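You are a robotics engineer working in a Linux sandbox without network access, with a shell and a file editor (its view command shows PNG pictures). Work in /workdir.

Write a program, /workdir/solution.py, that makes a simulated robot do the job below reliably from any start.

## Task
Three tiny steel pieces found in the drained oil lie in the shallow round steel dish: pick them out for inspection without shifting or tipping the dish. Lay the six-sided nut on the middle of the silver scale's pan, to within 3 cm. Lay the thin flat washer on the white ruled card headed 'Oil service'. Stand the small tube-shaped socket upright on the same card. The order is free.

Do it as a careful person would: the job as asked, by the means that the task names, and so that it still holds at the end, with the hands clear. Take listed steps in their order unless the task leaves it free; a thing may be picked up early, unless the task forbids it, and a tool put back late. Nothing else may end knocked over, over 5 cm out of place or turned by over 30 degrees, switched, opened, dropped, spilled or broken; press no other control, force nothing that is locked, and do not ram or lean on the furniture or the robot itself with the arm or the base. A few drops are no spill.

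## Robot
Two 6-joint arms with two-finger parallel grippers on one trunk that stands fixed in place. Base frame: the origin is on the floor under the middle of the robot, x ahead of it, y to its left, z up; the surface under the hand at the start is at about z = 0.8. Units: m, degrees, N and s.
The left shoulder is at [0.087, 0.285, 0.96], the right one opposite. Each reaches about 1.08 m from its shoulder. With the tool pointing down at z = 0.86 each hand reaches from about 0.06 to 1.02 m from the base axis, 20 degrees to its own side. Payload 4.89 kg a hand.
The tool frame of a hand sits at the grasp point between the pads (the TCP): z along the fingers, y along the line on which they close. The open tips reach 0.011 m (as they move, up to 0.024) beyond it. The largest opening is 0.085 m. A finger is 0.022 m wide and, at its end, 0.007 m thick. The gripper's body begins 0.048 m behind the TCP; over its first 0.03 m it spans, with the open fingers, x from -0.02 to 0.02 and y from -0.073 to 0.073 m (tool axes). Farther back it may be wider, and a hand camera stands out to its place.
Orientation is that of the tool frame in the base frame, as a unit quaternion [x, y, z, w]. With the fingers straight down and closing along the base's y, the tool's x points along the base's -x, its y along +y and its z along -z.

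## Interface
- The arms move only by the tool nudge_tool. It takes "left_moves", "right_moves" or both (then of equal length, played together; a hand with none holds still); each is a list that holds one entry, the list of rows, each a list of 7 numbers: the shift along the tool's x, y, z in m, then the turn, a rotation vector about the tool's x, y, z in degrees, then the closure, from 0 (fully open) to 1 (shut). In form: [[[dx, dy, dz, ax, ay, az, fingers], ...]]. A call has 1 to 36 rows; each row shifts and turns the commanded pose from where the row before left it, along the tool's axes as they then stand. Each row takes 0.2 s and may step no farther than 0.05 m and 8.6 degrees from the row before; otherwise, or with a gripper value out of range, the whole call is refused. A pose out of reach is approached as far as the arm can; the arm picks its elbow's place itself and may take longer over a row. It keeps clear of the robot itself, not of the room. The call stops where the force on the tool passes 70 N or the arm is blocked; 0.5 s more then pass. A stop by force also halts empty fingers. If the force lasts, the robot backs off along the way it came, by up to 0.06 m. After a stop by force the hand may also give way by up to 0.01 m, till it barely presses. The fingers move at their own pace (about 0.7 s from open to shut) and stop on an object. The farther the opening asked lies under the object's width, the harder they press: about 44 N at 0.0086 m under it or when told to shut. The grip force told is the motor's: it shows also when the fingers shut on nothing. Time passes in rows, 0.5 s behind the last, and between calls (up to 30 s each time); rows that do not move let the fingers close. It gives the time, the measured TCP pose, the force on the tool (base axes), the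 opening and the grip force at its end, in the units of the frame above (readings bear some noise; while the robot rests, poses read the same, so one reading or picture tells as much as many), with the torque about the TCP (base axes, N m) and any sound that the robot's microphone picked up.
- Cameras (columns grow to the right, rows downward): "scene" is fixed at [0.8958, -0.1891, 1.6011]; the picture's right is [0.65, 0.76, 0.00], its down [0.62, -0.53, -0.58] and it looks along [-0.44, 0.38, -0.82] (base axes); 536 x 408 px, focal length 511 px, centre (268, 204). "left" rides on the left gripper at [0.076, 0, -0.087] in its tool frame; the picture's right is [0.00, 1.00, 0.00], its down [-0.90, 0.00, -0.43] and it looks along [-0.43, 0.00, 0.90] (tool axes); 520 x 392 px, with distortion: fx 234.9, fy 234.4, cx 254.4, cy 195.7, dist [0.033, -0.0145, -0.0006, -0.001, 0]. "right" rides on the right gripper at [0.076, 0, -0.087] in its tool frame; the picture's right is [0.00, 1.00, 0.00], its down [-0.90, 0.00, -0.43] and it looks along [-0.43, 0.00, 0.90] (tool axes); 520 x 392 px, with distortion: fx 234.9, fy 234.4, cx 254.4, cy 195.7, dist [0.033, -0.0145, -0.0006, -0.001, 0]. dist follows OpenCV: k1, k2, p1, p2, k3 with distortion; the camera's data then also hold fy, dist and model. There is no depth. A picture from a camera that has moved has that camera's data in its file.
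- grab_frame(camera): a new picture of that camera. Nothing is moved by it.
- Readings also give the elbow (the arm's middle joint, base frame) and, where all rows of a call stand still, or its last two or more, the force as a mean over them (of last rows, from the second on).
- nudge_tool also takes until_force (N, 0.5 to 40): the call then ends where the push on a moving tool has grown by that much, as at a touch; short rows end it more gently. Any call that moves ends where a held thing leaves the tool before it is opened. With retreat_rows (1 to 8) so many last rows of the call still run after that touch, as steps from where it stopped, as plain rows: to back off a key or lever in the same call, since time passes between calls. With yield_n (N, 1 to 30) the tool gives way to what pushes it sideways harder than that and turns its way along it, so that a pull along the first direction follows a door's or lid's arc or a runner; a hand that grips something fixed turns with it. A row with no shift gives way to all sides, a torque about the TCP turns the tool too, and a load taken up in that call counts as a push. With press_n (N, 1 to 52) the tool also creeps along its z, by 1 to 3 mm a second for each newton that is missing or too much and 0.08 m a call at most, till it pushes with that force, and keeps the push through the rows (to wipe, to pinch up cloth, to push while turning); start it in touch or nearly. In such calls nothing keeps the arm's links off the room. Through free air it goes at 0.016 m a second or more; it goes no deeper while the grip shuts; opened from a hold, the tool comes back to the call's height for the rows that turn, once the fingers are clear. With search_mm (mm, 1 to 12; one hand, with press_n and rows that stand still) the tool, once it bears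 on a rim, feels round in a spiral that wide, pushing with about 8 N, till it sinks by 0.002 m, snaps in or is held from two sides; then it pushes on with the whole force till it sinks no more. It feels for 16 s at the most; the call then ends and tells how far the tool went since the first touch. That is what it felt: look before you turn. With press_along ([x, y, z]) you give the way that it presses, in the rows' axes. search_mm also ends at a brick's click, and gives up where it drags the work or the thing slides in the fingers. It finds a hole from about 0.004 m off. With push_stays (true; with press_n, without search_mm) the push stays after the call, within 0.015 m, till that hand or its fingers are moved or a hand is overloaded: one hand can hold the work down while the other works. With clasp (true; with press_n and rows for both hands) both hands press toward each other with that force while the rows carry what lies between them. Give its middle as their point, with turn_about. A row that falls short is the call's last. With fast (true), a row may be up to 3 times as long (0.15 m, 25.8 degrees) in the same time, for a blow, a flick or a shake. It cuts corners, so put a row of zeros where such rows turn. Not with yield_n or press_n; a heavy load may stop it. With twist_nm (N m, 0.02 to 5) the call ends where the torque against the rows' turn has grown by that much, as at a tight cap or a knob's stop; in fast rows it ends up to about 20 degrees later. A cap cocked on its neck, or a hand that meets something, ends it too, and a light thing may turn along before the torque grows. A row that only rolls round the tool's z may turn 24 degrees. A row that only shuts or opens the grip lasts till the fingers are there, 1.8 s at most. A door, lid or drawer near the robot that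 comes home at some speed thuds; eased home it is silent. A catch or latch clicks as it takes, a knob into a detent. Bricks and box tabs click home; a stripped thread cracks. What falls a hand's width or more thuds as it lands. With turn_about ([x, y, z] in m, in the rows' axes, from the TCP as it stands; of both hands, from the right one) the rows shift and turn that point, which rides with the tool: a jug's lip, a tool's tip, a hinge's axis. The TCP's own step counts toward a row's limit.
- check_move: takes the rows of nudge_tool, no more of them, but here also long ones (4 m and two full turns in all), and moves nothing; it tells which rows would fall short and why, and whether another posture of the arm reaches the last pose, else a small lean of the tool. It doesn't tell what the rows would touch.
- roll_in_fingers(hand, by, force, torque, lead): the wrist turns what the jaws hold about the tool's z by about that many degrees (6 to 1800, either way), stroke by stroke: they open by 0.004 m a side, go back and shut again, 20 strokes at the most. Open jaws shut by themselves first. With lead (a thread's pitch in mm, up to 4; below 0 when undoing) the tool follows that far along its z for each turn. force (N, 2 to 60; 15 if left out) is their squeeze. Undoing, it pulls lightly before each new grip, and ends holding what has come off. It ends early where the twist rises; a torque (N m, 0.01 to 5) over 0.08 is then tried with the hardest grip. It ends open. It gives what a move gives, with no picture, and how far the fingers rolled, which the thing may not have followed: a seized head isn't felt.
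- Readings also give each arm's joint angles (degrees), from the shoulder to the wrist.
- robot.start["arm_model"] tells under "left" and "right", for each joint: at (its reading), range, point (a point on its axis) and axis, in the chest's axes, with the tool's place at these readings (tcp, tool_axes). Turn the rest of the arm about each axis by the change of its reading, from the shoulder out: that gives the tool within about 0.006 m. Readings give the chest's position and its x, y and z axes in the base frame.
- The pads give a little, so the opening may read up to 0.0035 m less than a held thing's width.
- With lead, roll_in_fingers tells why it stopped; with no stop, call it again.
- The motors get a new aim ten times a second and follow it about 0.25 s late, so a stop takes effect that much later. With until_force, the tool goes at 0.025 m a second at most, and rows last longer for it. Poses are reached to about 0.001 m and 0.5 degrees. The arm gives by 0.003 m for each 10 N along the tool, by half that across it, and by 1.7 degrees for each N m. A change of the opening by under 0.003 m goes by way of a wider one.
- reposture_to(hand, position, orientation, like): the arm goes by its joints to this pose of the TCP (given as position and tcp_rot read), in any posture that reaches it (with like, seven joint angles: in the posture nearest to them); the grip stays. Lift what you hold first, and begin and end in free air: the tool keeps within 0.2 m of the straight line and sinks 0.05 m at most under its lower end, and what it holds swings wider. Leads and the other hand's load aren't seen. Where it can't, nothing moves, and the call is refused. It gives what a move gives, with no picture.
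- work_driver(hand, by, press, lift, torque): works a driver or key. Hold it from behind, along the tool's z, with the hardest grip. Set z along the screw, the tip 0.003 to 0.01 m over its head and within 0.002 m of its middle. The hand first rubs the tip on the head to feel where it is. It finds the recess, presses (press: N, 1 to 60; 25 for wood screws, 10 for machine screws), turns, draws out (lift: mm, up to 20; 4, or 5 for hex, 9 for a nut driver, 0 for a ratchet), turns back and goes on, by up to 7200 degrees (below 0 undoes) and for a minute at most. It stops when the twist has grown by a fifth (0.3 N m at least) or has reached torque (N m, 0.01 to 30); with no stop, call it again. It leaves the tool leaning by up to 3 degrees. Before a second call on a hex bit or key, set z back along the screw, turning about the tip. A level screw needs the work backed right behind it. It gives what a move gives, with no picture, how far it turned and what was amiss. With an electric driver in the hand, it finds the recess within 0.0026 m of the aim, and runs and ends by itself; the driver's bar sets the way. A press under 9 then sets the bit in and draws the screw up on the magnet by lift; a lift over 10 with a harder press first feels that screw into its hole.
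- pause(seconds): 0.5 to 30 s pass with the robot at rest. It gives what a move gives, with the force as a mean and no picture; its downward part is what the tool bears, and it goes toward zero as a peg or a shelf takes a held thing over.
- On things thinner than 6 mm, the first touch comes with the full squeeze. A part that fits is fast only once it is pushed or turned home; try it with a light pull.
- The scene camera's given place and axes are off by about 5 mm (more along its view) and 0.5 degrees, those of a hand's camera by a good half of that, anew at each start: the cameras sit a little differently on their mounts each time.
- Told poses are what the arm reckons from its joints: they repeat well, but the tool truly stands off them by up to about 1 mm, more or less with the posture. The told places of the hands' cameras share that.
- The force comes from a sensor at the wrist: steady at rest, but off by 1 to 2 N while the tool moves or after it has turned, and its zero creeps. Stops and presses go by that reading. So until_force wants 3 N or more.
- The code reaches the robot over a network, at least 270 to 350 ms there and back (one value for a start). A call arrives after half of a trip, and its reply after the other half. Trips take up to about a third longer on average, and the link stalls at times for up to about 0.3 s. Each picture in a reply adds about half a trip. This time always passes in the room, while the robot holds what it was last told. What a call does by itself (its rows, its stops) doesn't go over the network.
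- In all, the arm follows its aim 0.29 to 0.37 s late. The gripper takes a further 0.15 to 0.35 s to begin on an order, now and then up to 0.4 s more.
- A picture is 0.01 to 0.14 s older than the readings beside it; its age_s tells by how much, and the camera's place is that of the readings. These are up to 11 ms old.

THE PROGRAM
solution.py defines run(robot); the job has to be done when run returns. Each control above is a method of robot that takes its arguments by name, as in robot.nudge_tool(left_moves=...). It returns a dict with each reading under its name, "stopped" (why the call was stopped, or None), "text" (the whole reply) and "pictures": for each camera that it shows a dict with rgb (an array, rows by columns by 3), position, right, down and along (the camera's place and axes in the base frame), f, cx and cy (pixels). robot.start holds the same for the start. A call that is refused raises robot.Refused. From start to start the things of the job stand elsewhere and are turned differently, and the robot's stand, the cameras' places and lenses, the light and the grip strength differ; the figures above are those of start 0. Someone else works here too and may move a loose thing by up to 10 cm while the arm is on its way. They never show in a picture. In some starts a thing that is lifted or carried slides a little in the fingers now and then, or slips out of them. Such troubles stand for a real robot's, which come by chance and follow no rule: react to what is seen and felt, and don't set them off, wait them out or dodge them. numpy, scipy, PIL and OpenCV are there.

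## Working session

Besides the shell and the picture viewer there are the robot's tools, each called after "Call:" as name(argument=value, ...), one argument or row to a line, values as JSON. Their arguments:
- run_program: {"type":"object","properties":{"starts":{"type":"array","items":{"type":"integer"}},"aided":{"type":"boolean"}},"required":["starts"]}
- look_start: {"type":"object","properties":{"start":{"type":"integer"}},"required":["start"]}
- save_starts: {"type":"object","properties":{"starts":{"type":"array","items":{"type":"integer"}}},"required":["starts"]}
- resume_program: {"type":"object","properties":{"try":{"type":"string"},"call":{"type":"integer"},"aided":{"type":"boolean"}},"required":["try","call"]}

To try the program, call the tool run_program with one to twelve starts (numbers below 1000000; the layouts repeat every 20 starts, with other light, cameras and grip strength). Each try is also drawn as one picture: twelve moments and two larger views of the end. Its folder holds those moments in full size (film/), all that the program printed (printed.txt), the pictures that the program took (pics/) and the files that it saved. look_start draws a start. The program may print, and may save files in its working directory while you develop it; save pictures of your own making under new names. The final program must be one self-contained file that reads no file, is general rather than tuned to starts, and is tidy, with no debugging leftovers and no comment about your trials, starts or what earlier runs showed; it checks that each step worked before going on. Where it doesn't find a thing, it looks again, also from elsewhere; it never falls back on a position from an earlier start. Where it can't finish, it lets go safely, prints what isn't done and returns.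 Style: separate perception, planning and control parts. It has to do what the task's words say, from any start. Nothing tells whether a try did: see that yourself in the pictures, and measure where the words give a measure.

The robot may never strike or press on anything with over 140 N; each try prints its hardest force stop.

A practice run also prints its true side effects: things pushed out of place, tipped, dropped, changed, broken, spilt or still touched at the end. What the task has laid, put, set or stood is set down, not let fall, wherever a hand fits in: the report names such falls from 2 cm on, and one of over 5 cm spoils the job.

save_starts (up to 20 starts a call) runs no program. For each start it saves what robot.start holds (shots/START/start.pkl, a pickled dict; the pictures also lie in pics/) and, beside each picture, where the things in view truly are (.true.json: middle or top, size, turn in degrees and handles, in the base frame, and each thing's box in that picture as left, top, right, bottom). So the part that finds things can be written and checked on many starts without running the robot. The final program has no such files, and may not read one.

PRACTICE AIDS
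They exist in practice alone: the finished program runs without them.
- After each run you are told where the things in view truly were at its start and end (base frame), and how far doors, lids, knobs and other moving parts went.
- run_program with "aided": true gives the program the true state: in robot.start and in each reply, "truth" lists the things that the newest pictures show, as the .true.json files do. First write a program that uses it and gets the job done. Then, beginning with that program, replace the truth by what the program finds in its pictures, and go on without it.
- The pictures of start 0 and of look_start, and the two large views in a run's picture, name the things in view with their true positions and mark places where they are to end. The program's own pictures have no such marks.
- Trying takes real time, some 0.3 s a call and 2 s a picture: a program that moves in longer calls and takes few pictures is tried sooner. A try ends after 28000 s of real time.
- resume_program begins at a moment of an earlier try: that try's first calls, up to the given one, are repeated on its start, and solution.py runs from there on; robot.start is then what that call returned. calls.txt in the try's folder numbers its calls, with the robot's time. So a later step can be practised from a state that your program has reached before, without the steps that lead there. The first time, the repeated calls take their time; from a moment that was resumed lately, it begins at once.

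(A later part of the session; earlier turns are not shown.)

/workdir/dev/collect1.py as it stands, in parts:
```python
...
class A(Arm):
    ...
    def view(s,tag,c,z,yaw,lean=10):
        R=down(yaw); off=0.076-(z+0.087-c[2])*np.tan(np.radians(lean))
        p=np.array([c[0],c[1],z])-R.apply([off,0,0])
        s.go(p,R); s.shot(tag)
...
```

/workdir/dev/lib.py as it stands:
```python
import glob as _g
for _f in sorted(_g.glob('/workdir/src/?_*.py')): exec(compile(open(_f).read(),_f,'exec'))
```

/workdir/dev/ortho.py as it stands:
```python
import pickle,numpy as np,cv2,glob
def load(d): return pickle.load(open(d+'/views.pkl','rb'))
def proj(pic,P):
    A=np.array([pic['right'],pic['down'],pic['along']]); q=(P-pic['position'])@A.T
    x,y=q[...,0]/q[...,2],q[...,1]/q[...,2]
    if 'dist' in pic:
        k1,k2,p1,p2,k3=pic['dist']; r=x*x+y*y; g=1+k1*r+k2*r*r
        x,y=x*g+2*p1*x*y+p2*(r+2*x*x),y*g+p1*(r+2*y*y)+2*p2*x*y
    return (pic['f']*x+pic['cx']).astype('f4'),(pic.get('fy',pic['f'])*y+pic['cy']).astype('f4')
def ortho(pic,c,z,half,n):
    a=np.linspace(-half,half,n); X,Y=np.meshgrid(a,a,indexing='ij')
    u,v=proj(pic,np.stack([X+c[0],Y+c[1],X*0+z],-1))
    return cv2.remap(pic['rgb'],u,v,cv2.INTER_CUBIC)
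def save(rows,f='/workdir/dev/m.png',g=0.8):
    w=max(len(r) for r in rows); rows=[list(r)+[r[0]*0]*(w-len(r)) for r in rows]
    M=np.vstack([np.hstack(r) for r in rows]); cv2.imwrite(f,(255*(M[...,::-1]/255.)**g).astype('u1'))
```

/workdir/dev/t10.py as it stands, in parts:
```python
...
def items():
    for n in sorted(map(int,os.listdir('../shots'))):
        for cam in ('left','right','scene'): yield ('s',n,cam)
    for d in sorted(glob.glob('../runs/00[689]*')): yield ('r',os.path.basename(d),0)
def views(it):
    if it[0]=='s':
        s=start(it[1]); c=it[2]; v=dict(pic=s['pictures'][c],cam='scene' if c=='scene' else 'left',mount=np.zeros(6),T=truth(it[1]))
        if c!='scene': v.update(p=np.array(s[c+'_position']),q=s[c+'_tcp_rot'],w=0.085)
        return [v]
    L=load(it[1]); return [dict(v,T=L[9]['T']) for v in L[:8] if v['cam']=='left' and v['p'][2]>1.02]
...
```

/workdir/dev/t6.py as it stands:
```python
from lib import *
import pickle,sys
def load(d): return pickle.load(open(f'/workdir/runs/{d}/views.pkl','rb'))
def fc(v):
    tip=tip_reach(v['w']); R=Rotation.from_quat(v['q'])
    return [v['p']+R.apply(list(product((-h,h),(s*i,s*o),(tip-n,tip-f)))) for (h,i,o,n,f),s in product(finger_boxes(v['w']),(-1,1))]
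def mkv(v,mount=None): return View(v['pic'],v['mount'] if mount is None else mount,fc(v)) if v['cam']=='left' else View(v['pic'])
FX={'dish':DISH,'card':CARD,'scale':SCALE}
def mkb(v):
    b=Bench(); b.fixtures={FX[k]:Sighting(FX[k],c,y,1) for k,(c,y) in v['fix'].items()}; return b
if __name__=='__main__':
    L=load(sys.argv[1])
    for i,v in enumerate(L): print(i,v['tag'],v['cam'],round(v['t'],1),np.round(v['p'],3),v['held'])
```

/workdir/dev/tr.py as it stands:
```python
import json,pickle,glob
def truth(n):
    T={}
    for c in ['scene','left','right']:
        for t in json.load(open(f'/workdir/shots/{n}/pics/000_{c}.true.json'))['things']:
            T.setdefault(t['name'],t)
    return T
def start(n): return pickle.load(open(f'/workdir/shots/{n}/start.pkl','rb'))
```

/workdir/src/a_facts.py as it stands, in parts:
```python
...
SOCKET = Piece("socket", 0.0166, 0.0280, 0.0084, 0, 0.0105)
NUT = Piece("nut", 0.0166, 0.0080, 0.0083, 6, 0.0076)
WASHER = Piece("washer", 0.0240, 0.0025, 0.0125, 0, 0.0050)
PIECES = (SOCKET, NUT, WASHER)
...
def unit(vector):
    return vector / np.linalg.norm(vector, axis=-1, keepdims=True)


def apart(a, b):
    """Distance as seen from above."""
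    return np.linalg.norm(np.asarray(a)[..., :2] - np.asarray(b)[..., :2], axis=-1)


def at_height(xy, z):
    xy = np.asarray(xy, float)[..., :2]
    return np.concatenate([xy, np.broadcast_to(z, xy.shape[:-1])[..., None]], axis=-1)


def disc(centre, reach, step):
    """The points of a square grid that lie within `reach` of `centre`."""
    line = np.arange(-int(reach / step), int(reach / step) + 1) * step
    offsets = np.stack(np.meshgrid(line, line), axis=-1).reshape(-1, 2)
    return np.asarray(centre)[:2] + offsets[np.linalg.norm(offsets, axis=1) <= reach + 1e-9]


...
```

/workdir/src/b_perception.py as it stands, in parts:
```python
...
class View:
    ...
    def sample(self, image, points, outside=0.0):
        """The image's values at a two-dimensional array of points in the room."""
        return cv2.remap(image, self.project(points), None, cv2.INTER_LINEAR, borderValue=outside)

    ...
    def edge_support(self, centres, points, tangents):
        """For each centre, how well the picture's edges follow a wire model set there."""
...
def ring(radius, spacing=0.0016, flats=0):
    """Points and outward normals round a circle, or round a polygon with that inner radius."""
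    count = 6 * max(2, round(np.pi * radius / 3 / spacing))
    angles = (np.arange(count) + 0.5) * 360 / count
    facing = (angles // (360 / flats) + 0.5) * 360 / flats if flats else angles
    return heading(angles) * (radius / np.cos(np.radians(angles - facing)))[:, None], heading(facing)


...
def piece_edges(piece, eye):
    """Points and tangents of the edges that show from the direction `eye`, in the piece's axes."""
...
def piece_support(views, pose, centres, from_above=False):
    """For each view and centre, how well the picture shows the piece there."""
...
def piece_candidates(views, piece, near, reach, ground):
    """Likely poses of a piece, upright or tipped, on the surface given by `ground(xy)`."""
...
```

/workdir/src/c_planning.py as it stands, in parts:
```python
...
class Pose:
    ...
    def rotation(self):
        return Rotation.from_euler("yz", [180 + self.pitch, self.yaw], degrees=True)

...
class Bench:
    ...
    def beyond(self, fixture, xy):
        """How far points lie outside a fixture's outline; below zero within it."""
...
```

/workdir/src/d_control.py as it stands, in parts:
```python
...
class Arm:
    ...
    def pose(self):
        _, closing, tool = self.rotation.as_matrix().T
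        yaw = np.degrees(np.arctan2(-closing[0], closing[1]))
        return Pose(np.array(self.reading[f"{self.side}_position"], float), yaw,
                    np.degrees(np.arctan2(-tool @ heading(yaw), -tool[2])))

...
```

```bash
cd /workdir/dev; cat > t11.py <<'E'
from t10 import *
from ortho import save
np.set_printoptions(precision=2,suppress=True,linewidth=150)
R=pickle.load(open('fx.pkl','rb'))
for cam in ('left','scene'):
 for f in ('dish','card','scale'):
  T=np.array([r[3] for r in R if r[1]==cam and r[2]==f and r[3] and r[3][0]>0.93]); F=np.array([x for r in R if r[1]==cam and r[2]==f for x in r[4]])
  for a in (0.4,0.3):
    s=lambda X:a*X[:,4]+(1.2-a)*X[:,1]
    print(cam,f,a,np.percentile(s(T),[0,2,10,50]),'false',np.percentile(s(F),[95,99,100]),F[s(F).argmax()][[0,1,4,6,7]])
W=sorted([r for r in R if r[1]=='left' and r[2]=='dish' and r[3] and r[3][0]>0.93 and r[0][0]=='s'],key=lambda r:r[3][4])[:4]
print([(r[0],np.round(r[3][:6],2)) for r in W]); V=[mkv(views(r[0])[0]) for r in W]
z=lambda im:cv2.resize(im,None,fx=.75,fy=.75)
save([[z(v.rgb) for v in V],[z(np.dstack([v.mat*255]*3)) for v in V]])
E
python t11.py
```

```text
left dish 0.4 [0.61 0.63 0.68 0.81] false [0.3  0.34 0.35] [0.89 0.23 0.42 0.71 0.11]
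left dish 0.3 [0.61 0.62 0.68 0.78] false [0.28 0.32 0.34] [1.   0.31 0.21 1.02 0.22]
left card 0.4 [0.9  0.91 0.95 1.02] false [0.5  0.54 0.58] [1.   0.43 0.6  0.78 0.09]
left card 0.3 [0.87 0.88 0.93 1.  ] false [0.48 0.52 0.57] [1.   0.43 0.6  0.78 0.09]
left scale 0.4 [0.75 0.76 0.8  0.86] false [0.42 0.51 0.54] [0.99 0.35 0.65 1.07 0.21]
left scale 0.3 [0.74 0.74 0.77 0.84] false [0.4  0.47 0.51] [0.99 0.35 0.65 1.07 0.21]
scene dish 0.4 [0.55 0.6  0.65 0.75] false [0.53 0.67 0.76] [1.   0.67 0.55 0.78 0.43]
scene dish 0.3 [0.53 0.59 0.63 0.72] false [0.5  0.69 0.77] [1.   0.67 0.55 0.78 0.43]
scene card 0.4 [0.65 0.77 0.83 0.97] false [0.48 0.49 0.52] [ 1.    0.44  0.42  0.75 -0.21]
scene card 0.3 [0.63 0.76 0.82 0.95] false [0.47 0.47 0.52] [ 1.    0.44  0.42  0.75 -0.21]
scene scale 0.4 [0.58 0.72 0.8  0.92] false [0.37 0.41 0.44] [ 1.    0.38  0.34  0.49 -0.02]
scene scale 0.3 [0.55 0.67 0.76 0.88] false [0.35 0.39 0.45] [ 1.    0.38  0.34  0.49 -0.02]
[(('s', 14, 'right'), array([1.  , 0.53, 0.37, 0.48, 0.46, 0.5 ], dtype=float32)), (('s', 1002, 'right'), array([1.  , 0.61, 0.4 , 0.47, 0.5 , 0.54], dtype=float32)), (('s', 5, 'left'), array([1.  , 0.59, 0.5 , 0.53, 0.51, 0.52], dtype=float32)), (('s', 1022, 'right'), array([0.98, 0.53, 0.45, 0.51, 0.53, 0.55], dtype=float32))]
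```

View /workdir/dev/m.png

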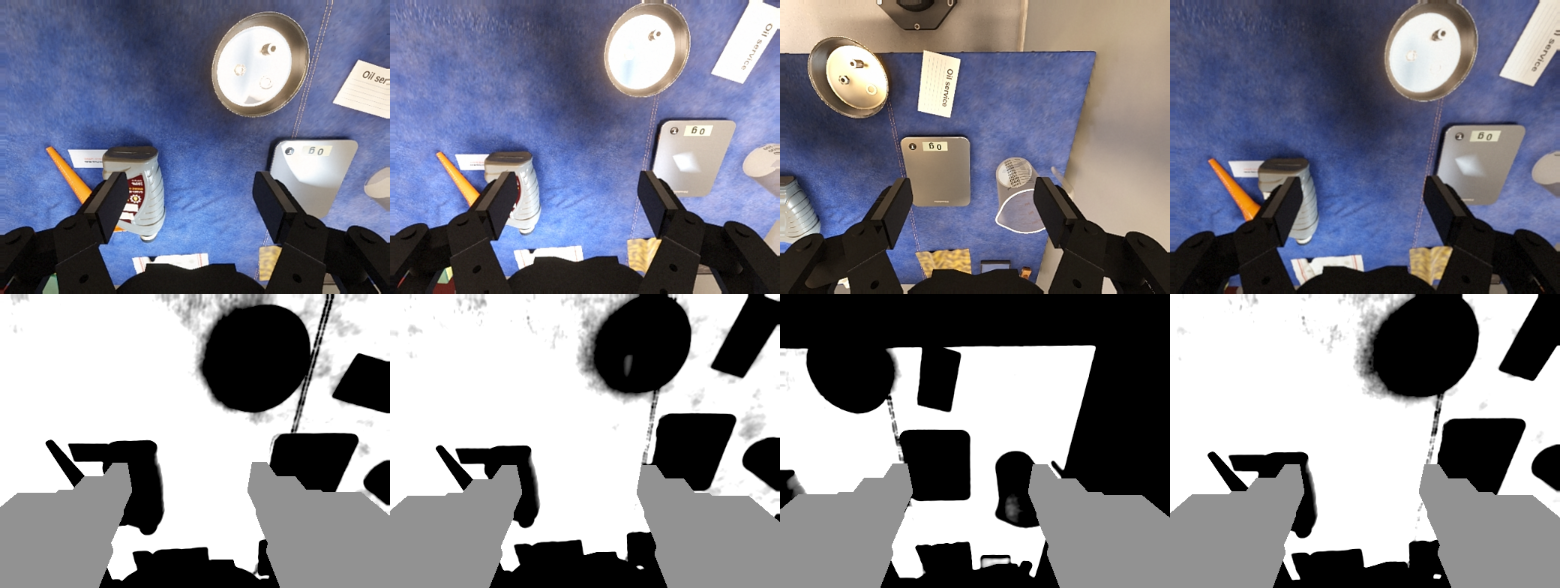

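```bash
cd /workdir; f() { awk -v a=$2 -v b=$3 '$1>=a && $1<=b' runs/009_start$1/log.txt | grep -v -E 'survey' | cut -c1-210; echo; }; f 25 338 400; f 25 262 295 | grep -v glimpse; f 22 376 440 | grep -v ' mv '; f 22 1040 1110 | tail -22
```

```text
 339.1       mv 7 [0.5484, 0.0513, 0.8781] [-0.1, 0.6, 0.8] 0.0851 0.1 
 342.1       mv 10 [0.5398, 0.0225, 0.8775] [1.1, -0.5, -2.0] 0.0851 0.0 
 345.7       mv 10 [0.5274, -0.0065, 0.8786] [1.2, -1.8, -4.2] 0.0851 0.0 
 349.2 find_pieces [0.518 0.03 ] 0.058 -> <nut [0.4808 0.061  0.818 ] y48 s0.43 err[-0.2  0.   0. ] tilt0>
 349.2       mv 9 [0.381, 0.2422, 0.8766] [1.3, -1.3, -4.0] 0.0851 0.0 
 353.4       mv 10 [0.3936, 0.2725, 0.8787] [0.7, -1.4, -1.8] 0.0851 0.1 
 356.9       mv 10 [0.4027, 0.302, 0.8775] [0.2, 0.1, 0.0] 0.0851 0.1 
 360.4 find_pieces [0.372 0.28 ] 0.058 -> <washer [0.4173 0.2452 0.8032] y0 s0.36 err[-39.7 164.2 -11.7] tilt180>
 360.4       mv 4 [0.4484, 0.2673, 0.878] [-0.4, 0.2, -0.1] 0.0851 0.0 
 362.8       mv 10 [0.4383, 0.2373, 0.8782] [1.3, -0.8, -1.9] 0.0851 0.2 
 366.4       mv 10 [0.4264, 0.2082, 0.8784] [1.7, -1.3, -4.0] 0.0851 0.1 
 369.9 find_pieces [0.4173 0.2452 0.8032] 0.058 -> <washer [0.4178 0.2447 0.8032] y0 s0.35 err[-39.2 163.7 -11.7] tilt180>
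 369.9 plan_grasp -> C(P([0.4178 0.2447 0.8251],0,0),span0.0240,play0.011,turn0.0,off0.000,r0.195)
 369.9       mv 13 [0.4186, 0.2446, 0.861] [0.6, -0.6, -1.3] 0.0353 0.1 
 374.8       mv 3 [0.4176, 0.2451, 0.8609] [0.1, 0.1, -0.1] 0.0353 0.0 
 376.4 glimpse <washer [0.417  0.2447 0.8032] y0 s0.37 err[-40.  163.7 -11.7] tilt180>
 376.4       mv 11 [0.4178, 0.245, 0.8348] [0.1, 0.4, -0.5] 0.0353 0.1 
 380.1 glimpse <washer [0.4171 0.2447 0.8032] y0 s0.37 err[-39.9 163.7 -11.7] tilt180>
 380.1       mv 15 [0.4175, 0.245, 0.8254] [-0.2, 0.1, 0.9] 0.0353 0.1 stopped in row 11 (left hand): the force on the tool changed
 383.7       mv 19 [0.4178, 0.2447, 0.8268] [0.1, -0.3, 3.3] 0.0196 1.3 
 395.4       mv 8 [0.4178, 0.2447, 0.8256] [0.3, -0.1, 0.1] 0.0347 0.1 
 398.2 pick !! the fingers did not get hold of the washer
 398.2       mv 8 [0.4174, 0.2447, 0.8776] [0.1, -0.2, -0.7] 0.0347 0.2 

 263.9       mv 10 [0.453, 0.0581, 0.8781] [-0.3, 0.8, 2.0] 0.0851 0.1 
 267.3       mv 10 [0.4409, 0.087, 0.8781] [-0.8, 1.0, 3.4] 0.0851 0.0 
 270.9 find_pieces [0.4316 0.0503 0.841 ] 0.058 -> <socket [0.4039 0.0883 0.828 ] y0 s0.46 err[-0.1  0.3  0. ] tilt0> <nut [0.4799 0.0641 0.818 ] y45 s0.36 err[-0.1  0.1  0. ] tilt0> <washer [0.4508 0.0751 0.81
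 270.9 plan_grasp -> C(P([0.4741 0.0625 0.8375],15,0),span0.0192,play0.011,turn0.0,off0.006,r0.050)
 270.9       mv 11 [0.4747, 0.0628, 0.8734] [-1.2, 0.7, 1.3] 0.03 0.0 
 277.2       mv 3 [0.4738, 0.062, 0.8735] [0.3, -0.2, 0.0] 0.03 0.1 
 278.8       mv 11 [0.4746, 0.0628, 0.8478] [0.2, -0.2, 0.5] 0.03 0.1 
 282.5       mv 15 [0.4745, 0.0626, 0.8401] [0.3, 0.4, 0.4] 0.0305 0.2 stopped in row 9 (left hand): the force on the tool changed 
 285.7       mv 3 [0.4747, 0.0628, 0.844] [0.3, 0.1, -0.5] 0.03 0.0 
 287.3       mv 21 [0.4744, 0.0627, 0.8464] [0.9, -0.2, 0.9] 0.0115 0.1 stopped in row 20 (left hand): the held thing left the tool;
 293.0       mv 9 [0.4743, 0.0627, 0.8464] [0.9, -0.4, 0.0] 0.0305 0.1 

 376.9 pick -> None
 376.9 plan_release -> C(P([0.4709 0.2497 0.826 ],0,0),span0.0240,play0.011,turn0.0,off0.000,r0.200)
 376.9 DROP washer 8 13
 376.9 LANDED [0.474, 0.221, 0.804] tilt 0 r 0.171
 382.8 deliver !! the washer slipped out of the fingers
 394.9 find_pieces [0.4667 0.0494 0.841 ] 0.058 -> <socket [0.4431 0.0631 0.8223] y320 s0.40 TIPPED err[-0.9  0.1  1.3] tilt90> <nut [0.5117 0.0549 0.818 ] y46 s0.36 err[-0.3 -0.1  0. ] tilt0>
 394.9 plan_grasp -> C(P([0.4566 0.052  0.8377],-40,50),span0.0166,play0.011,turn-90.0,off0.018,r0.027)
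 402.5 glimpse <socket [0.4432 0.0617 0.8223] y325 s0.41 TIPPED err[-0.8 -1.3  1.3] tilt90>
 406.4 glimpse <socket [0.4436 0.0626 0.8223] y319 s0.45 TIPPED err[-0.4 -0.4  1.3] tilt90>
 418.3 pick -> None
 418.3 plan_release -> C(P([0.4414 0.2718 0.8333],-140,-40),span0.0166,play0.011,turn-90.0,off0.017,r0.215)
 433.2 lower P([0.4414 0.2718 0.8333],-140,-40) -> True

1053.1 pick !! the fingers did not get hold of the washer
1053.1       mv 8 [0.4275, 0.2895, 0.8777] [0.1, 0.2, -0.1] 0.0348 0.1 
1055.8       mv 15 [0.4536, 0.2616, 0.8776] [-1.0, -1.0, -0.8] 0.0852 0.1 
1059.9       mv 10 [0.4432, 0.2915, 0.8782] [-2.8, -2.3, -1.3] 0.0852 0.0 
1063.5       mv 10 [0.4327, 0.3203, 0.8779] [-3.0, -3.7, -1.9] 0.0852 0.1 
1067.1 find_pieces [0.4224 0.2836 0.8032] 0.058 -> <socket [0.4281 0.2581 0.816 ] y0 s0.42 err[-0.9 -0.9  0. ] tilt0> <washer [0.4232 0.2823 0.8032] y0 s0.36 err[-54.8  63.3   0.2] tilt0>
1067.1 plan_grasp -> C(P([0.4201 0.2849 0.8251],-40,0),span0.0240,play0.011,turn0.0,off0.004,r0.237)
1067.1       mv 18 [0.4205, 0.2853, 0.8609] [-1.5, -1.0, -0.8] 0.0355 0.1 
1073.9       mv 3 [0.4202, 0.2842, 0.8609] [0.6, 0.1, -0.9] 0.0355 0.0 
1075.5 glimpse <washer [0.4227 0.2835 0.8032] y0 s0.37 err[-55.3  64.5   0.2] tilt0>
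1075.5       mv 11 [0.4191, 0.2859, 0.8349] [0.0, 0.0, 1.0] 0.0355 0.0 
1079.4 glimpse <washer [0.4222 0.2838 0.8032] y0 s0.37 err[-55.8  64.8   0.2] tilt0>
1079.4       mv 15 [0.4199, 0.2854, 0.8253] [0.5, -0.6, 0.8] 0.0355 0.0 stopped in row 11 (left hand): the force on the tool changed
1083.1       mv 19 [0.4202, 0.285, 0.8263] [-0.3, -0.3, 4.1] 0.018 0.3 
1094.8       mv 8 [0.4201, 0.285, 0.8253] [-0.1, 0.1, -0.2] 0.0353 0.0 
1097.7 pick !! the fingers did not get hold of the washer
1097.7       mv 8 [0.4202, 0.2852, 0.878] [-0.1, -0.8, 0.0] 0.0353 0.1 
1100.3       mv 10 [0.7157, 0.2011, 1.0296] [-1.7, -1.2, -1.2] 0.0852 0.0 
1103.3 locate_fixture scale -> <scale [0.7066 0.2002 0.818 ] y0 s0.90 err[-0.4  0.2  9. ] tilt0>
1103.3       mv 10 [0.746, 0.2305, 0.8777] [-2.0, -2.3, -1.0] 0.0852 0.2 
1107.1       mv 10 [0.7472, 0.1998, 0.8767] [-0.5, -0.9, -0.7] 0.0852 0.0 
```

```bash
cd /workdir; f() { awk -v a=$2 -v b=$3 '$1>=a && $1<=b' runs/009_start$1/log.txt | grep -v -E 'survey' | cut -c1-230; echo; }; f 21 321 345 | grep -v ' mv '; f 21 531 660 | grep -E 'find_p|plan_g|stopped'; f 27 96 145 | grep -E 'find_p|plan_g|stopped|MOVED'; f 28 303 560 | grep -E 'find_p|plan_g|!!' | cut -c1-130; cd dev; cat > t7.py <<'E'
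from t6 import *
from ortho import save
def at(d,t,k=1):
    L=[v for v in load(d) if v['t']>=t and v['tag']=='survey']; return [cv2.resize(v['pic']['rgb'][20:300,90:430],None,fx=1.3,fy=1.3) for v in L[:3]]
save([at('009_start21',545),at('009_start27',105)])
E
python t7.py
```

```text
 321.2 pick -> None
 321.2 plan_release -> C(P([0.5098 0.3605 0.826 ],0,0),span0.0240,play0.011,turn0.0,off0.000,r0.316)
 321.2 DROP washer 10 19
 321.2 LANDED [0.577, 0.097, 0.815] tilt 0 r 0.048
 325.5 deliver !! the washer slipped out of the fingers
 335.0 find_pieces [0.5707 0.0505 0.841 ] 0.058 -> <socket [0.5579 0.0947 0.8223] y286 s0.39 TIPPED err[0.9 0.7 1.3] tilt90> <washer [0.5779 0.0985 0.8152] y0 s0.54 err[0.9 1.5 0.3] tilt0>
 335.0 plan_grasp -> None

 550.0 find_pieces [0.57  0.138] 0.058 -> <washer [0.5698 0.13   0.8012] y0 s0.64 err[0.8 1.  0.2] tilt180>
 550.0 plan_grasp -> C(P([0.5698 0.1398 0.8241],90,45),span0.0240,play0.011,turn0.0,off0.010,r0.080)
 560.2       mv 11 [0.5696, 0.1402, 0.8559] [-0.5, 0.3, 0.5] 0.0348 0.2 stopped in row 4 (left hand): the force on the tool changed 
 574.2 find_pieces [0.5698 0.13   0.8012] 0.058 -> <washer [0.5698 0.1298 0.8012] y0 s0.42 err[0.8 0.8 0.2] tilt180>
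 574.2 plan_grasp -> C(P([0.5698 0.1334 0.8255],-90,-30),span0.0240,play0.011,turn0.0,off0.004,r0.079)
 581.0       mv 11 [0.5694, 0.1335, 0.8611] [0.5, 0.0, -0.3] 0.0351 0.1 stopped in row 3 (left hand): the force on the tool changed 
 594.7 find_pieces [0.5698 0.1298 0.8012] 0.058 -> <washer [0.5698 0.1298 0.8012] y0 s0.54 err[0.8 0.8 0.2] tilt180>
 594.7 plan_grasp -> C(P([0.5698 0.1396 0.8241],90,45),span0.0240,play0.011,turn0.0,off0.010,r0.079)
 601.2       mv 11 [0.5693, 0.1398, 0.8561] [-0.1, 0.2, 0.3] 0.0348 0.1 stopped in row 4 (left hand): the force on the tool changed 
 616.6 find_pieces [0.5698 0.1298 0.8012] 0.058 -> <washer [0.5698 0.1298 0.8012] y0 s0.61 err[0.8 0.8 0.2] tilt180>
 616.6 plan_grasp -> C(P([0.5698 0.1334 0.8255],-90,-30),span0.0240,play0.011,turn0.0,off0.004,r0.079)
 622.4       mv 11 [0.5692, 0.1337, 0.8613] [0.2, 0.7, 0.0] 0.0351 0.2 stopped in row 3 (left hand): the force on the tool changed 
 636.7 find_pieces [0.5698 0.1298 0.8012] 0.058 -> <washer [0.5696 0.1298 0.8012] y0 s0.43 err[0.6 0.8 0.2] tilt180>
 636.7 plan_grasp -> C(P([0.5696 0.1396 0.8241],90,45),span0.0240,play0.011,turn0.0,off0.010,r0.079)
 643.0       mv 11 [0.5693, 0.1405, 0.8555] [0.8, 0.4, 0.0] 0.0348 0.0 stopped in row 4 (left hand): the force on the tool changed 
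 657.7 find_pieces [0.5696 0.1298 0.8012] 0.058 -> <washer [0.5698 0.13   0.8012] y0 s0.53 err[0.8 1.  0.2] tilt180>
 657.7 plan_grasp -> C(P([0.5698 0.1336 0.8255],-90,-30),span0.0240,play0.011,turn0.0,off0.004,r0.080)
 115.5 find_pieces [0.57  0.146] 0.058 -> 
 126.2 find_pieces [0.494 0.014] 0.058 -> 
 126.2   MOVED wrench socket [0.458, 0.162, 0.856] [0.457, 0.164, 0.815] 12
 137.2 find_pieces [0.414 0.152] 0.058 -> <socket [0.4552 0.1672 0.814 ] y0 s0.40 err[-1.8  3.2 -1. ] tilt12>
 309.8 deliver !! the washer slipped out of the fingers
 324.1 find_pieces [ 0.644 -0.006] 0.058 -> <nut [ 0.6402 -0.0075  0.804 ] y20 s0.43 err[-0.8  0.5  0. ] tilt0> <washer [0.683  0.
 334.6 find_pieces [0.683  0.0328 0.8192] 0.058 -> <washer [ 0.6402 -0.0075  0.8012] y0 s0.35 err[ 90.2 -92.5  -2.8] tilt0>
 334.6 plan_grasp -> C(P([ 0.6402 -0.0075  0.8231],0,0),span0.0240,play0.011,turn0.0,off0.000,r0.122)
 357.7 pick !! the fingers did not get hold of the washer
 370.1 find_pieces [ 0.6402 -0.0075  0.8012] 0.058 -> <nut [ 0.6402 -0.0065  0.804 ] y24 s0.45 err[-0.8  0.5  0. ] tilt0> <washer 
 380.8 find_pieces [0.683  0.0328 0.8192] 0.058 -> <washer [ 0.6402 -0.0064  0.8012] y0 s0.33 err[ 90.2 -91.4  -2.8] tilt0>
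 380.8 plan_grasp -> C(P([ 0.6402 -0.0064  0.8231],30,0),span0.0240,play0.011,turn0.0,off0.000,r0.122)
 409.9 pick !! the fingers did not get hold of the washer
 421.9 find_pieces [ 0.5294 -0.0576  0.841 ] 0.058 -> <socket [ 0.5306 -0.016   0.8223] y204 s0.35 TIPPED err[-1.4  0.   1.3] tilt
 421.9 plan_grasp -> C(P([ 0.533  -0.0215  0.8372],-66,0),span0.0280,play0.005,turn0.0,off0.006,r0.042)
 442.4 plan_grasp -> C(P([0.5386 0.1384 0.8257],-90,50),span0.0166,play0.011,turn-90.0,off0.018,r0.214)
 473.0 find_pieces [0.5384 0.1557 0.8103] 0.058 -> <socket [0.5379 0.1565 0.8103] y267 s0.27 TIPPED err[-2.1  0.5  0.3] tilt90>
 473.0 plan_grasp -> C(P([0.537  0.139  0.8257],-93,50),span0.0166,play0.011,turn-90.0,off0.018,r0.214)
 535.8 find_pieces [ 0.6402 -0.0065  0.804 ] 0.058 -> <nut [ 0.6397 -0.006   0.804 ] y24 s0.46 err[-1.3  0.   0. ] tilt0> <washer 
 535.8 plan_grasp -> C(P([ 0.6397 -0.006   0.8235],-126,0),span0.0192,play0.011,turn0.0,off0.000,r0.122)
```

View /workdir/dev/m.png

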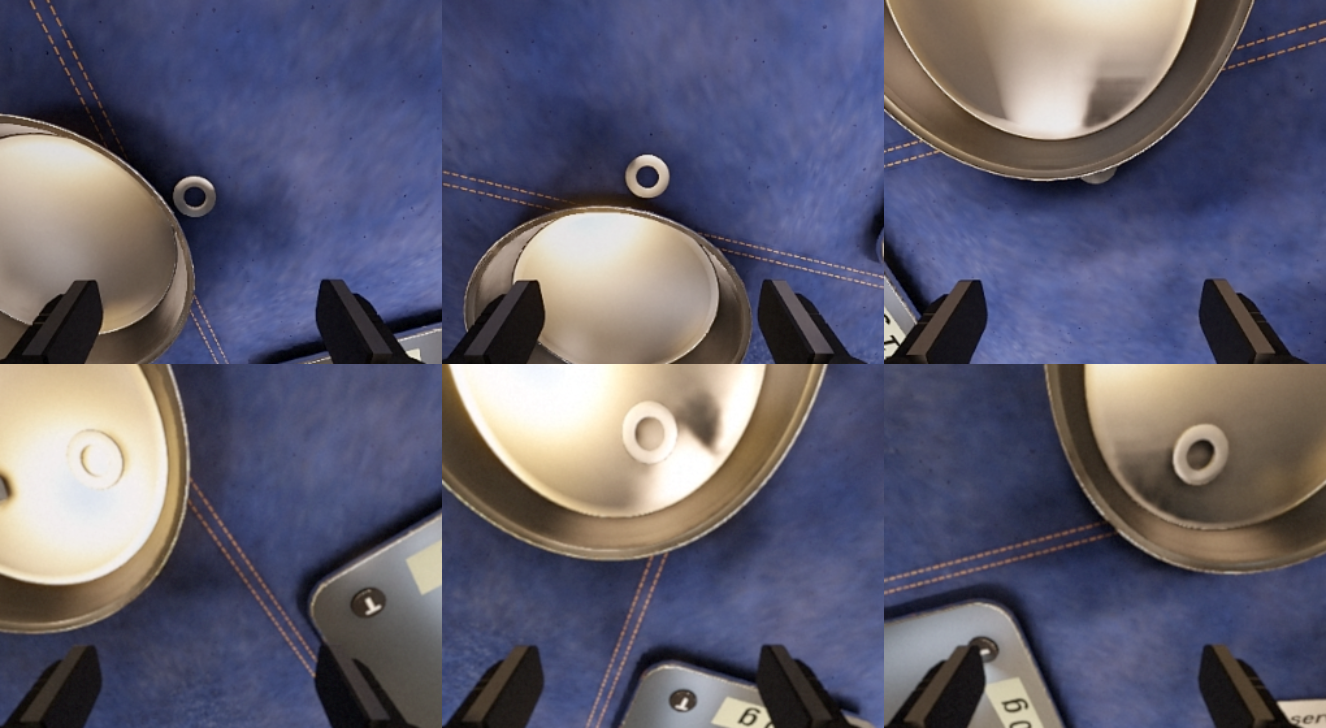

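```bash
cd /workdir/dev; cat > t12.py <<'E'
from t6 import *
import glob,os,multiprocessing as mp
cv2.setNumThreads(1)
NM={SOCKET:'wrench socket',NUT:'nut',WASHER:'washer'}
def perpoint(view,pose):
    R=pose.rotation.as_matrix(); P,T=piece_edges(pose.thing,unit(view.eye-pose.centre)@R); P=P@R.T; T=T@R.T
    return np.array([view.edge_support(pose.centre[None],P[i:i+4],T[i:i+4])[0] for i in range(0,len(P),4)])
def one(d):
    L=load(d); out=[]; i=0; seen=set()
    while i<len(L)-2:
        if not all(v['tag'].endswith('survey') for v in L[i:i+3]): i+=1; continue
        vs=[mkv(v) for v in L[i:i+3]]; b=mkb(L[i]); T=L[i+2]['T']
        v=L[i+1]; hd=-Rotation.from_quat(v['q']).apply([1,0,0]); spot=v['p']-0.0224*hd
        key=(tuple((spot[:2]*50).round()),round(np.arctan2(hd[1],hd[0])*3),tuple(tuple((np.array(T[k]['centre'])*200).round()) for k in NM.values() if apart(T[k]['centre'],spot)<0.07))
        if key not in seen and v['p'][2]<0.9:
          seen.add(key)
          for pc in PIECES:
            t=T[NM[pc]]
            for p in piece_candidates(vs,pc,spot,0.058,b.ground):
                if p.score<0.17 or L[i]['held']==pc.name: continue
                e=apart(p.centre,t['centre']); near=min((apart(p.centre,T[k]['centre']),k) for k in NM.values())
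                kind='true' if e<0.0025+0.001*p.tipped and p.tipped==(45<t['tilt']<135) else 'self' if e<0.022 else 'other' if near[0]<0.02 else 'false'
                where=[f.name for f in b.fixtures if b.beyond(f,p.centre)<0.002]+['mat']
                if apart(p.centre,T['kitchen scale tare button']['centre'])<0.02: where=['button']
                pp=np.concatenate([perpoint(w,p) for w in vs])
                out.append(dict(d=d,i=i,pc=pc.name,tipped=p.tipped,kind=kind,where=where[0],s=p.score,per=piece_support(vs,p,p.centre[None])[:,0],q=np.percentile(pp,[20,35,50]),c=p.centre,tilt=t['tilt']))
        i+=3
    return out
if __name__=='__main__':
    with mp.Pool(2) as p: R=sum(p.map(one,[os.path.basename(d) for d in sorted(glob.glob('../runs/'+sys.argv[1]))],1),[])
    pickle.dump(R,open('pc.pkl','wb'))
E
time python t12.py '00[689]*'; cat > t13.py <<'E'
import pickle,numpy as np,collections
np.set_printoptions(precision=2,suppress=True,linewidth=150)
R=pickle.load(open('pc.pkl','rb')); G=collections.defaultdict(dict)
for r in R:
    if r['kind']=='self': continue
    g=G[r['pc'],r['tipped'],r['kind'],r['where'] if r['kind']!='other' else '']; k=r['d'],r['i']
    if k not in g or g[k]['s']<r['s']: g[k]=r
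for k in sorted(G):
    X=list(G[k].values()); q=[0,50] if k[2]=='true' else [50,100]
    print(*k,len(X),'s',np.percentile([r['s'] for r in X],q),'q35',np.percentile([r['q'][1] for r in X],q),'q50',np.percentile([r['q'][2] for r in X],q))
E
python t13.py
```

```text
nut False false button 5 s [0.18 0.19] q35 [0.09 0.17] q50 [0.23 0.29]
nut False false card 3 s [0.18 0.19] q35 [0.14 0.14] q50 [0.22 0.22]
nut False other  81 s [0.21 0.25] q35 [0.18 0.31] q50 [0.32 0.4 ]
nut False true dish 49 s [0.33 0.37] q35 [0.2  0.26] q50 [0.31 0.38]
nut False true mat 5 s [0.42 0.45] q35 [0.37 0.4 ] q50 [0.45 0.52]
nut False true scale 13 s [0.34 0.38] q35 [0.2  0.27] q50 [0.34 0.4 ]
nut True false button 9 s [0.2  0.24] q35 [0.06 0.13] q50 [0.17 0.29]
nut True false card 34 s [0.23 0.31] q35 [0.07 0.3 ] q50 [0.13 0.39]
nut True false dish 24 s [0.21 0.25] q35 [0.04 0.33] q50 [0.3  0.48]
nut True false mat 21 s [0.21 0.27] q35 [0.07 0.17] q50 [0.24 0.45]
nut True false scale 5 s [0.23 0.29] q35 [0.06 0.17] q50 [0.21 0.28]
nut True other  96 s [0.24 0.42] q35 [0.13 0.38] q50 [0.25 0.46]
nut True true mat 3 s [0.37 0.38] q35 [0.27 0.29] q50 [0.37 0.38]
nut True true scale 1 s [0.34 0.34] q35 [0.23 0.23] q50 [0.33 0.33]
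socket False other  59 s [0.2  0.26] q35 [0.06 0.23] q50 [0.16 0.37]
socket False true card 23 s [0.36 0.45] q35 [0.26 0.38] q50 [0.37 0.5 ]
socket False true dish 22 s [0.37 0.47] q35 [0.28 0.44] q50 [0.39 0.53]
socket True false button 7 s [0.2  0.22] q35 [0.01 0.06] q50 [0.1  0.16]
socket True false card 35 s [0.24 0.29] q35 [0.01 0.15] q50 [0.13 0.3 ]
socket True false dish 11 s [0.19 0.21] q35 [-0.04 -0.02] q50 [0.05 0.14]
socket True false mat 13 s [0.2  0.26] q35 [-0.    0.02] q50 [0.05 0.1 ]
socket True false scale 6 s [0.22 0.25] q35 [0.07 0.08] q50 [0.17 0.2 ]
socket True other  89 s [0.21 0.31] q35 [0.06 0.16] q50 [0.17 0.3 ]
socket True true card 1 s [0.27 0.27] q35 [0.21 0.21] q50 [0.27 0.27]
socket True true dish 26 s [0.3  0.39] q35 [0.18 0.27] q50 [0.26 0.41]
washer False false button 12 s [0.28 0.3 ] q35 [0.13 0.16] q50 [0.25 0.31]
washer False false card 30 s [0.35 0.37] q35 [0.15 0.2 ] q50 [0.39 0.46]
washer False false scale 7 s [0.22 0.28] q35 [0.08 0.12] q50 [0.18 0.26]
washer False other  88 s [0.24 0.35] q35 [0.14 0.3 ] q50 [0.24 0.38]
washer False true card 13 s [0.47 0.53] q35 [0.37 0.49] q50 [0.51 0.57]
washer False true dish 61 s [0.43 0.57] q35 [0.34 0.55] q50 [0.44 0.64]
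washer False true mat 11 s [0.42 0.61] q35 [0.16 0.7 ] q50 [0.61 0.77]
real	2m52.147s
user	4m49.220s
sys	0m11.213s
```

```bash
cd /workdir/dev; cat > t13.py <<'E'
from t6 import *
import collections,functools
np.set_printoptions(precision=2,suppress=True,linewidth=150)
R=pickle.load(open('pc.pkl','rb')); G=collections.defaultdict(dict)
for r in R:
    r['cv']=(r['s']+r['q'][1])/2
    if r['kind']=='self': continue
    g=G[r['pc'],r['tipped'],r['kind'],r['where'] if r['kind']!='other' else '']; k=r['d'],r['i']
    if k not in g or g[k]['cv']<r['cv']: g[k]=r
ld=functools.lru_cache(None)(load)
def standout(r):
    o=[]
    for v in ld(r['d'])[r['i']:r['i']+3]:
        w=mkv(v); lg=np.log(w.rgb+10)
        inner=w.sample(lg,at_height(disc(r['c'],0.005,0.001),r['c'][2])[None])[0]; outer=w.sample(lg,(r['c']+ring(0.022)[0])[None])[0]
        o.append(np.median(np.abs(inner-np.median(outer,0)).max(1)))
    return np.median(o)
for k in sorted(G):
    X=list(G[k].values()); q=[0,10,50] if k[2]=='true' else [50,90,100]
    Y=[r for r in X if r['cv']>0.17]
    print(*k,len(X),np.percentile([r['cv'] for r in X],q),np.percentile([standout(r) for r in Y],q) if k[1] and Y and k[2]!='other' else '')
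E
python t13.py
```

```text
nut False false button 5 [0.14 0.16 0.18] 
nut False false card 3 [0.16 0.16 0.16] 
nut False other  81 [0.2  0.23 0.28] 
nut False true dish 49 [0.27 0.28 0.32] 
nut False true mat 5 [0.4  0.41 0.42] 
nut False true scale 13 [0.27 0.28 0.33] 
nut True false button 9 [0.15 0.16 0.17] [0.46 0.46 0.46]
nut True false card 34 [0.15 0.19 0.31] [0.08 0.41 0.87]
nut True false dish 24 [0.14 0.18 0.29] [0.52 0.62 0.69]
nut True false mat 21 [0.15 0.18 0.21] [0.6  0.76 0.78]
nut True false scale 5 [0.13 0.21 0.23] [0.36 0.47 0.5 ]
nut True other  96 [0.19 0.33 0.39] 
nut True true mat 3 [0.33 0.33 0.34] [0.79 0.89 1.27]
nut True true scale 1 [0.28 0.28 0.28] [0.51 0.51 0.51]
socket False other  59 [0.13 0.19 0.24] 
socket False true card 23 [0.32 0.35 0.42] 
socket False true dish 22 [0.33 0.36 0.46] 
socket True false button 7 [0.11 0.13 0.13] 
socket True false card 35 [0.14 0.19 0.2 ] [0.1  0.23 0.26]
socket True false dish 11 [0.07 0.09 0.09] 
socket True false mat 13 [0.1  0.12 0.12] 
socket True false scale 6 [0.16 0.17 0.17] 
socket True other  89 [0.14 0.18 0.22] 
socket True true card 1 [0.24 0.24 0.24] [0.46 0.46 0.46]
socket True true dish 26 [0.24 0.29 0.34] [0.24 0.27 0.4 ]
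washer False false button 12 [0.2  0.22 0.23] 
washer False false card 30 [0.25 0.27 0.28] 
washer False false scale 7 [0.15 0.2  0.21] 
washer False other  88 [0.19 0.27 0.32] 
washer False true card 13 [0.42 0.47 0.51] 
washer False true dish 61 [0.38 0.49 0.56] 
washer False true mat 11 [0.29 0.32 0.65] 
```

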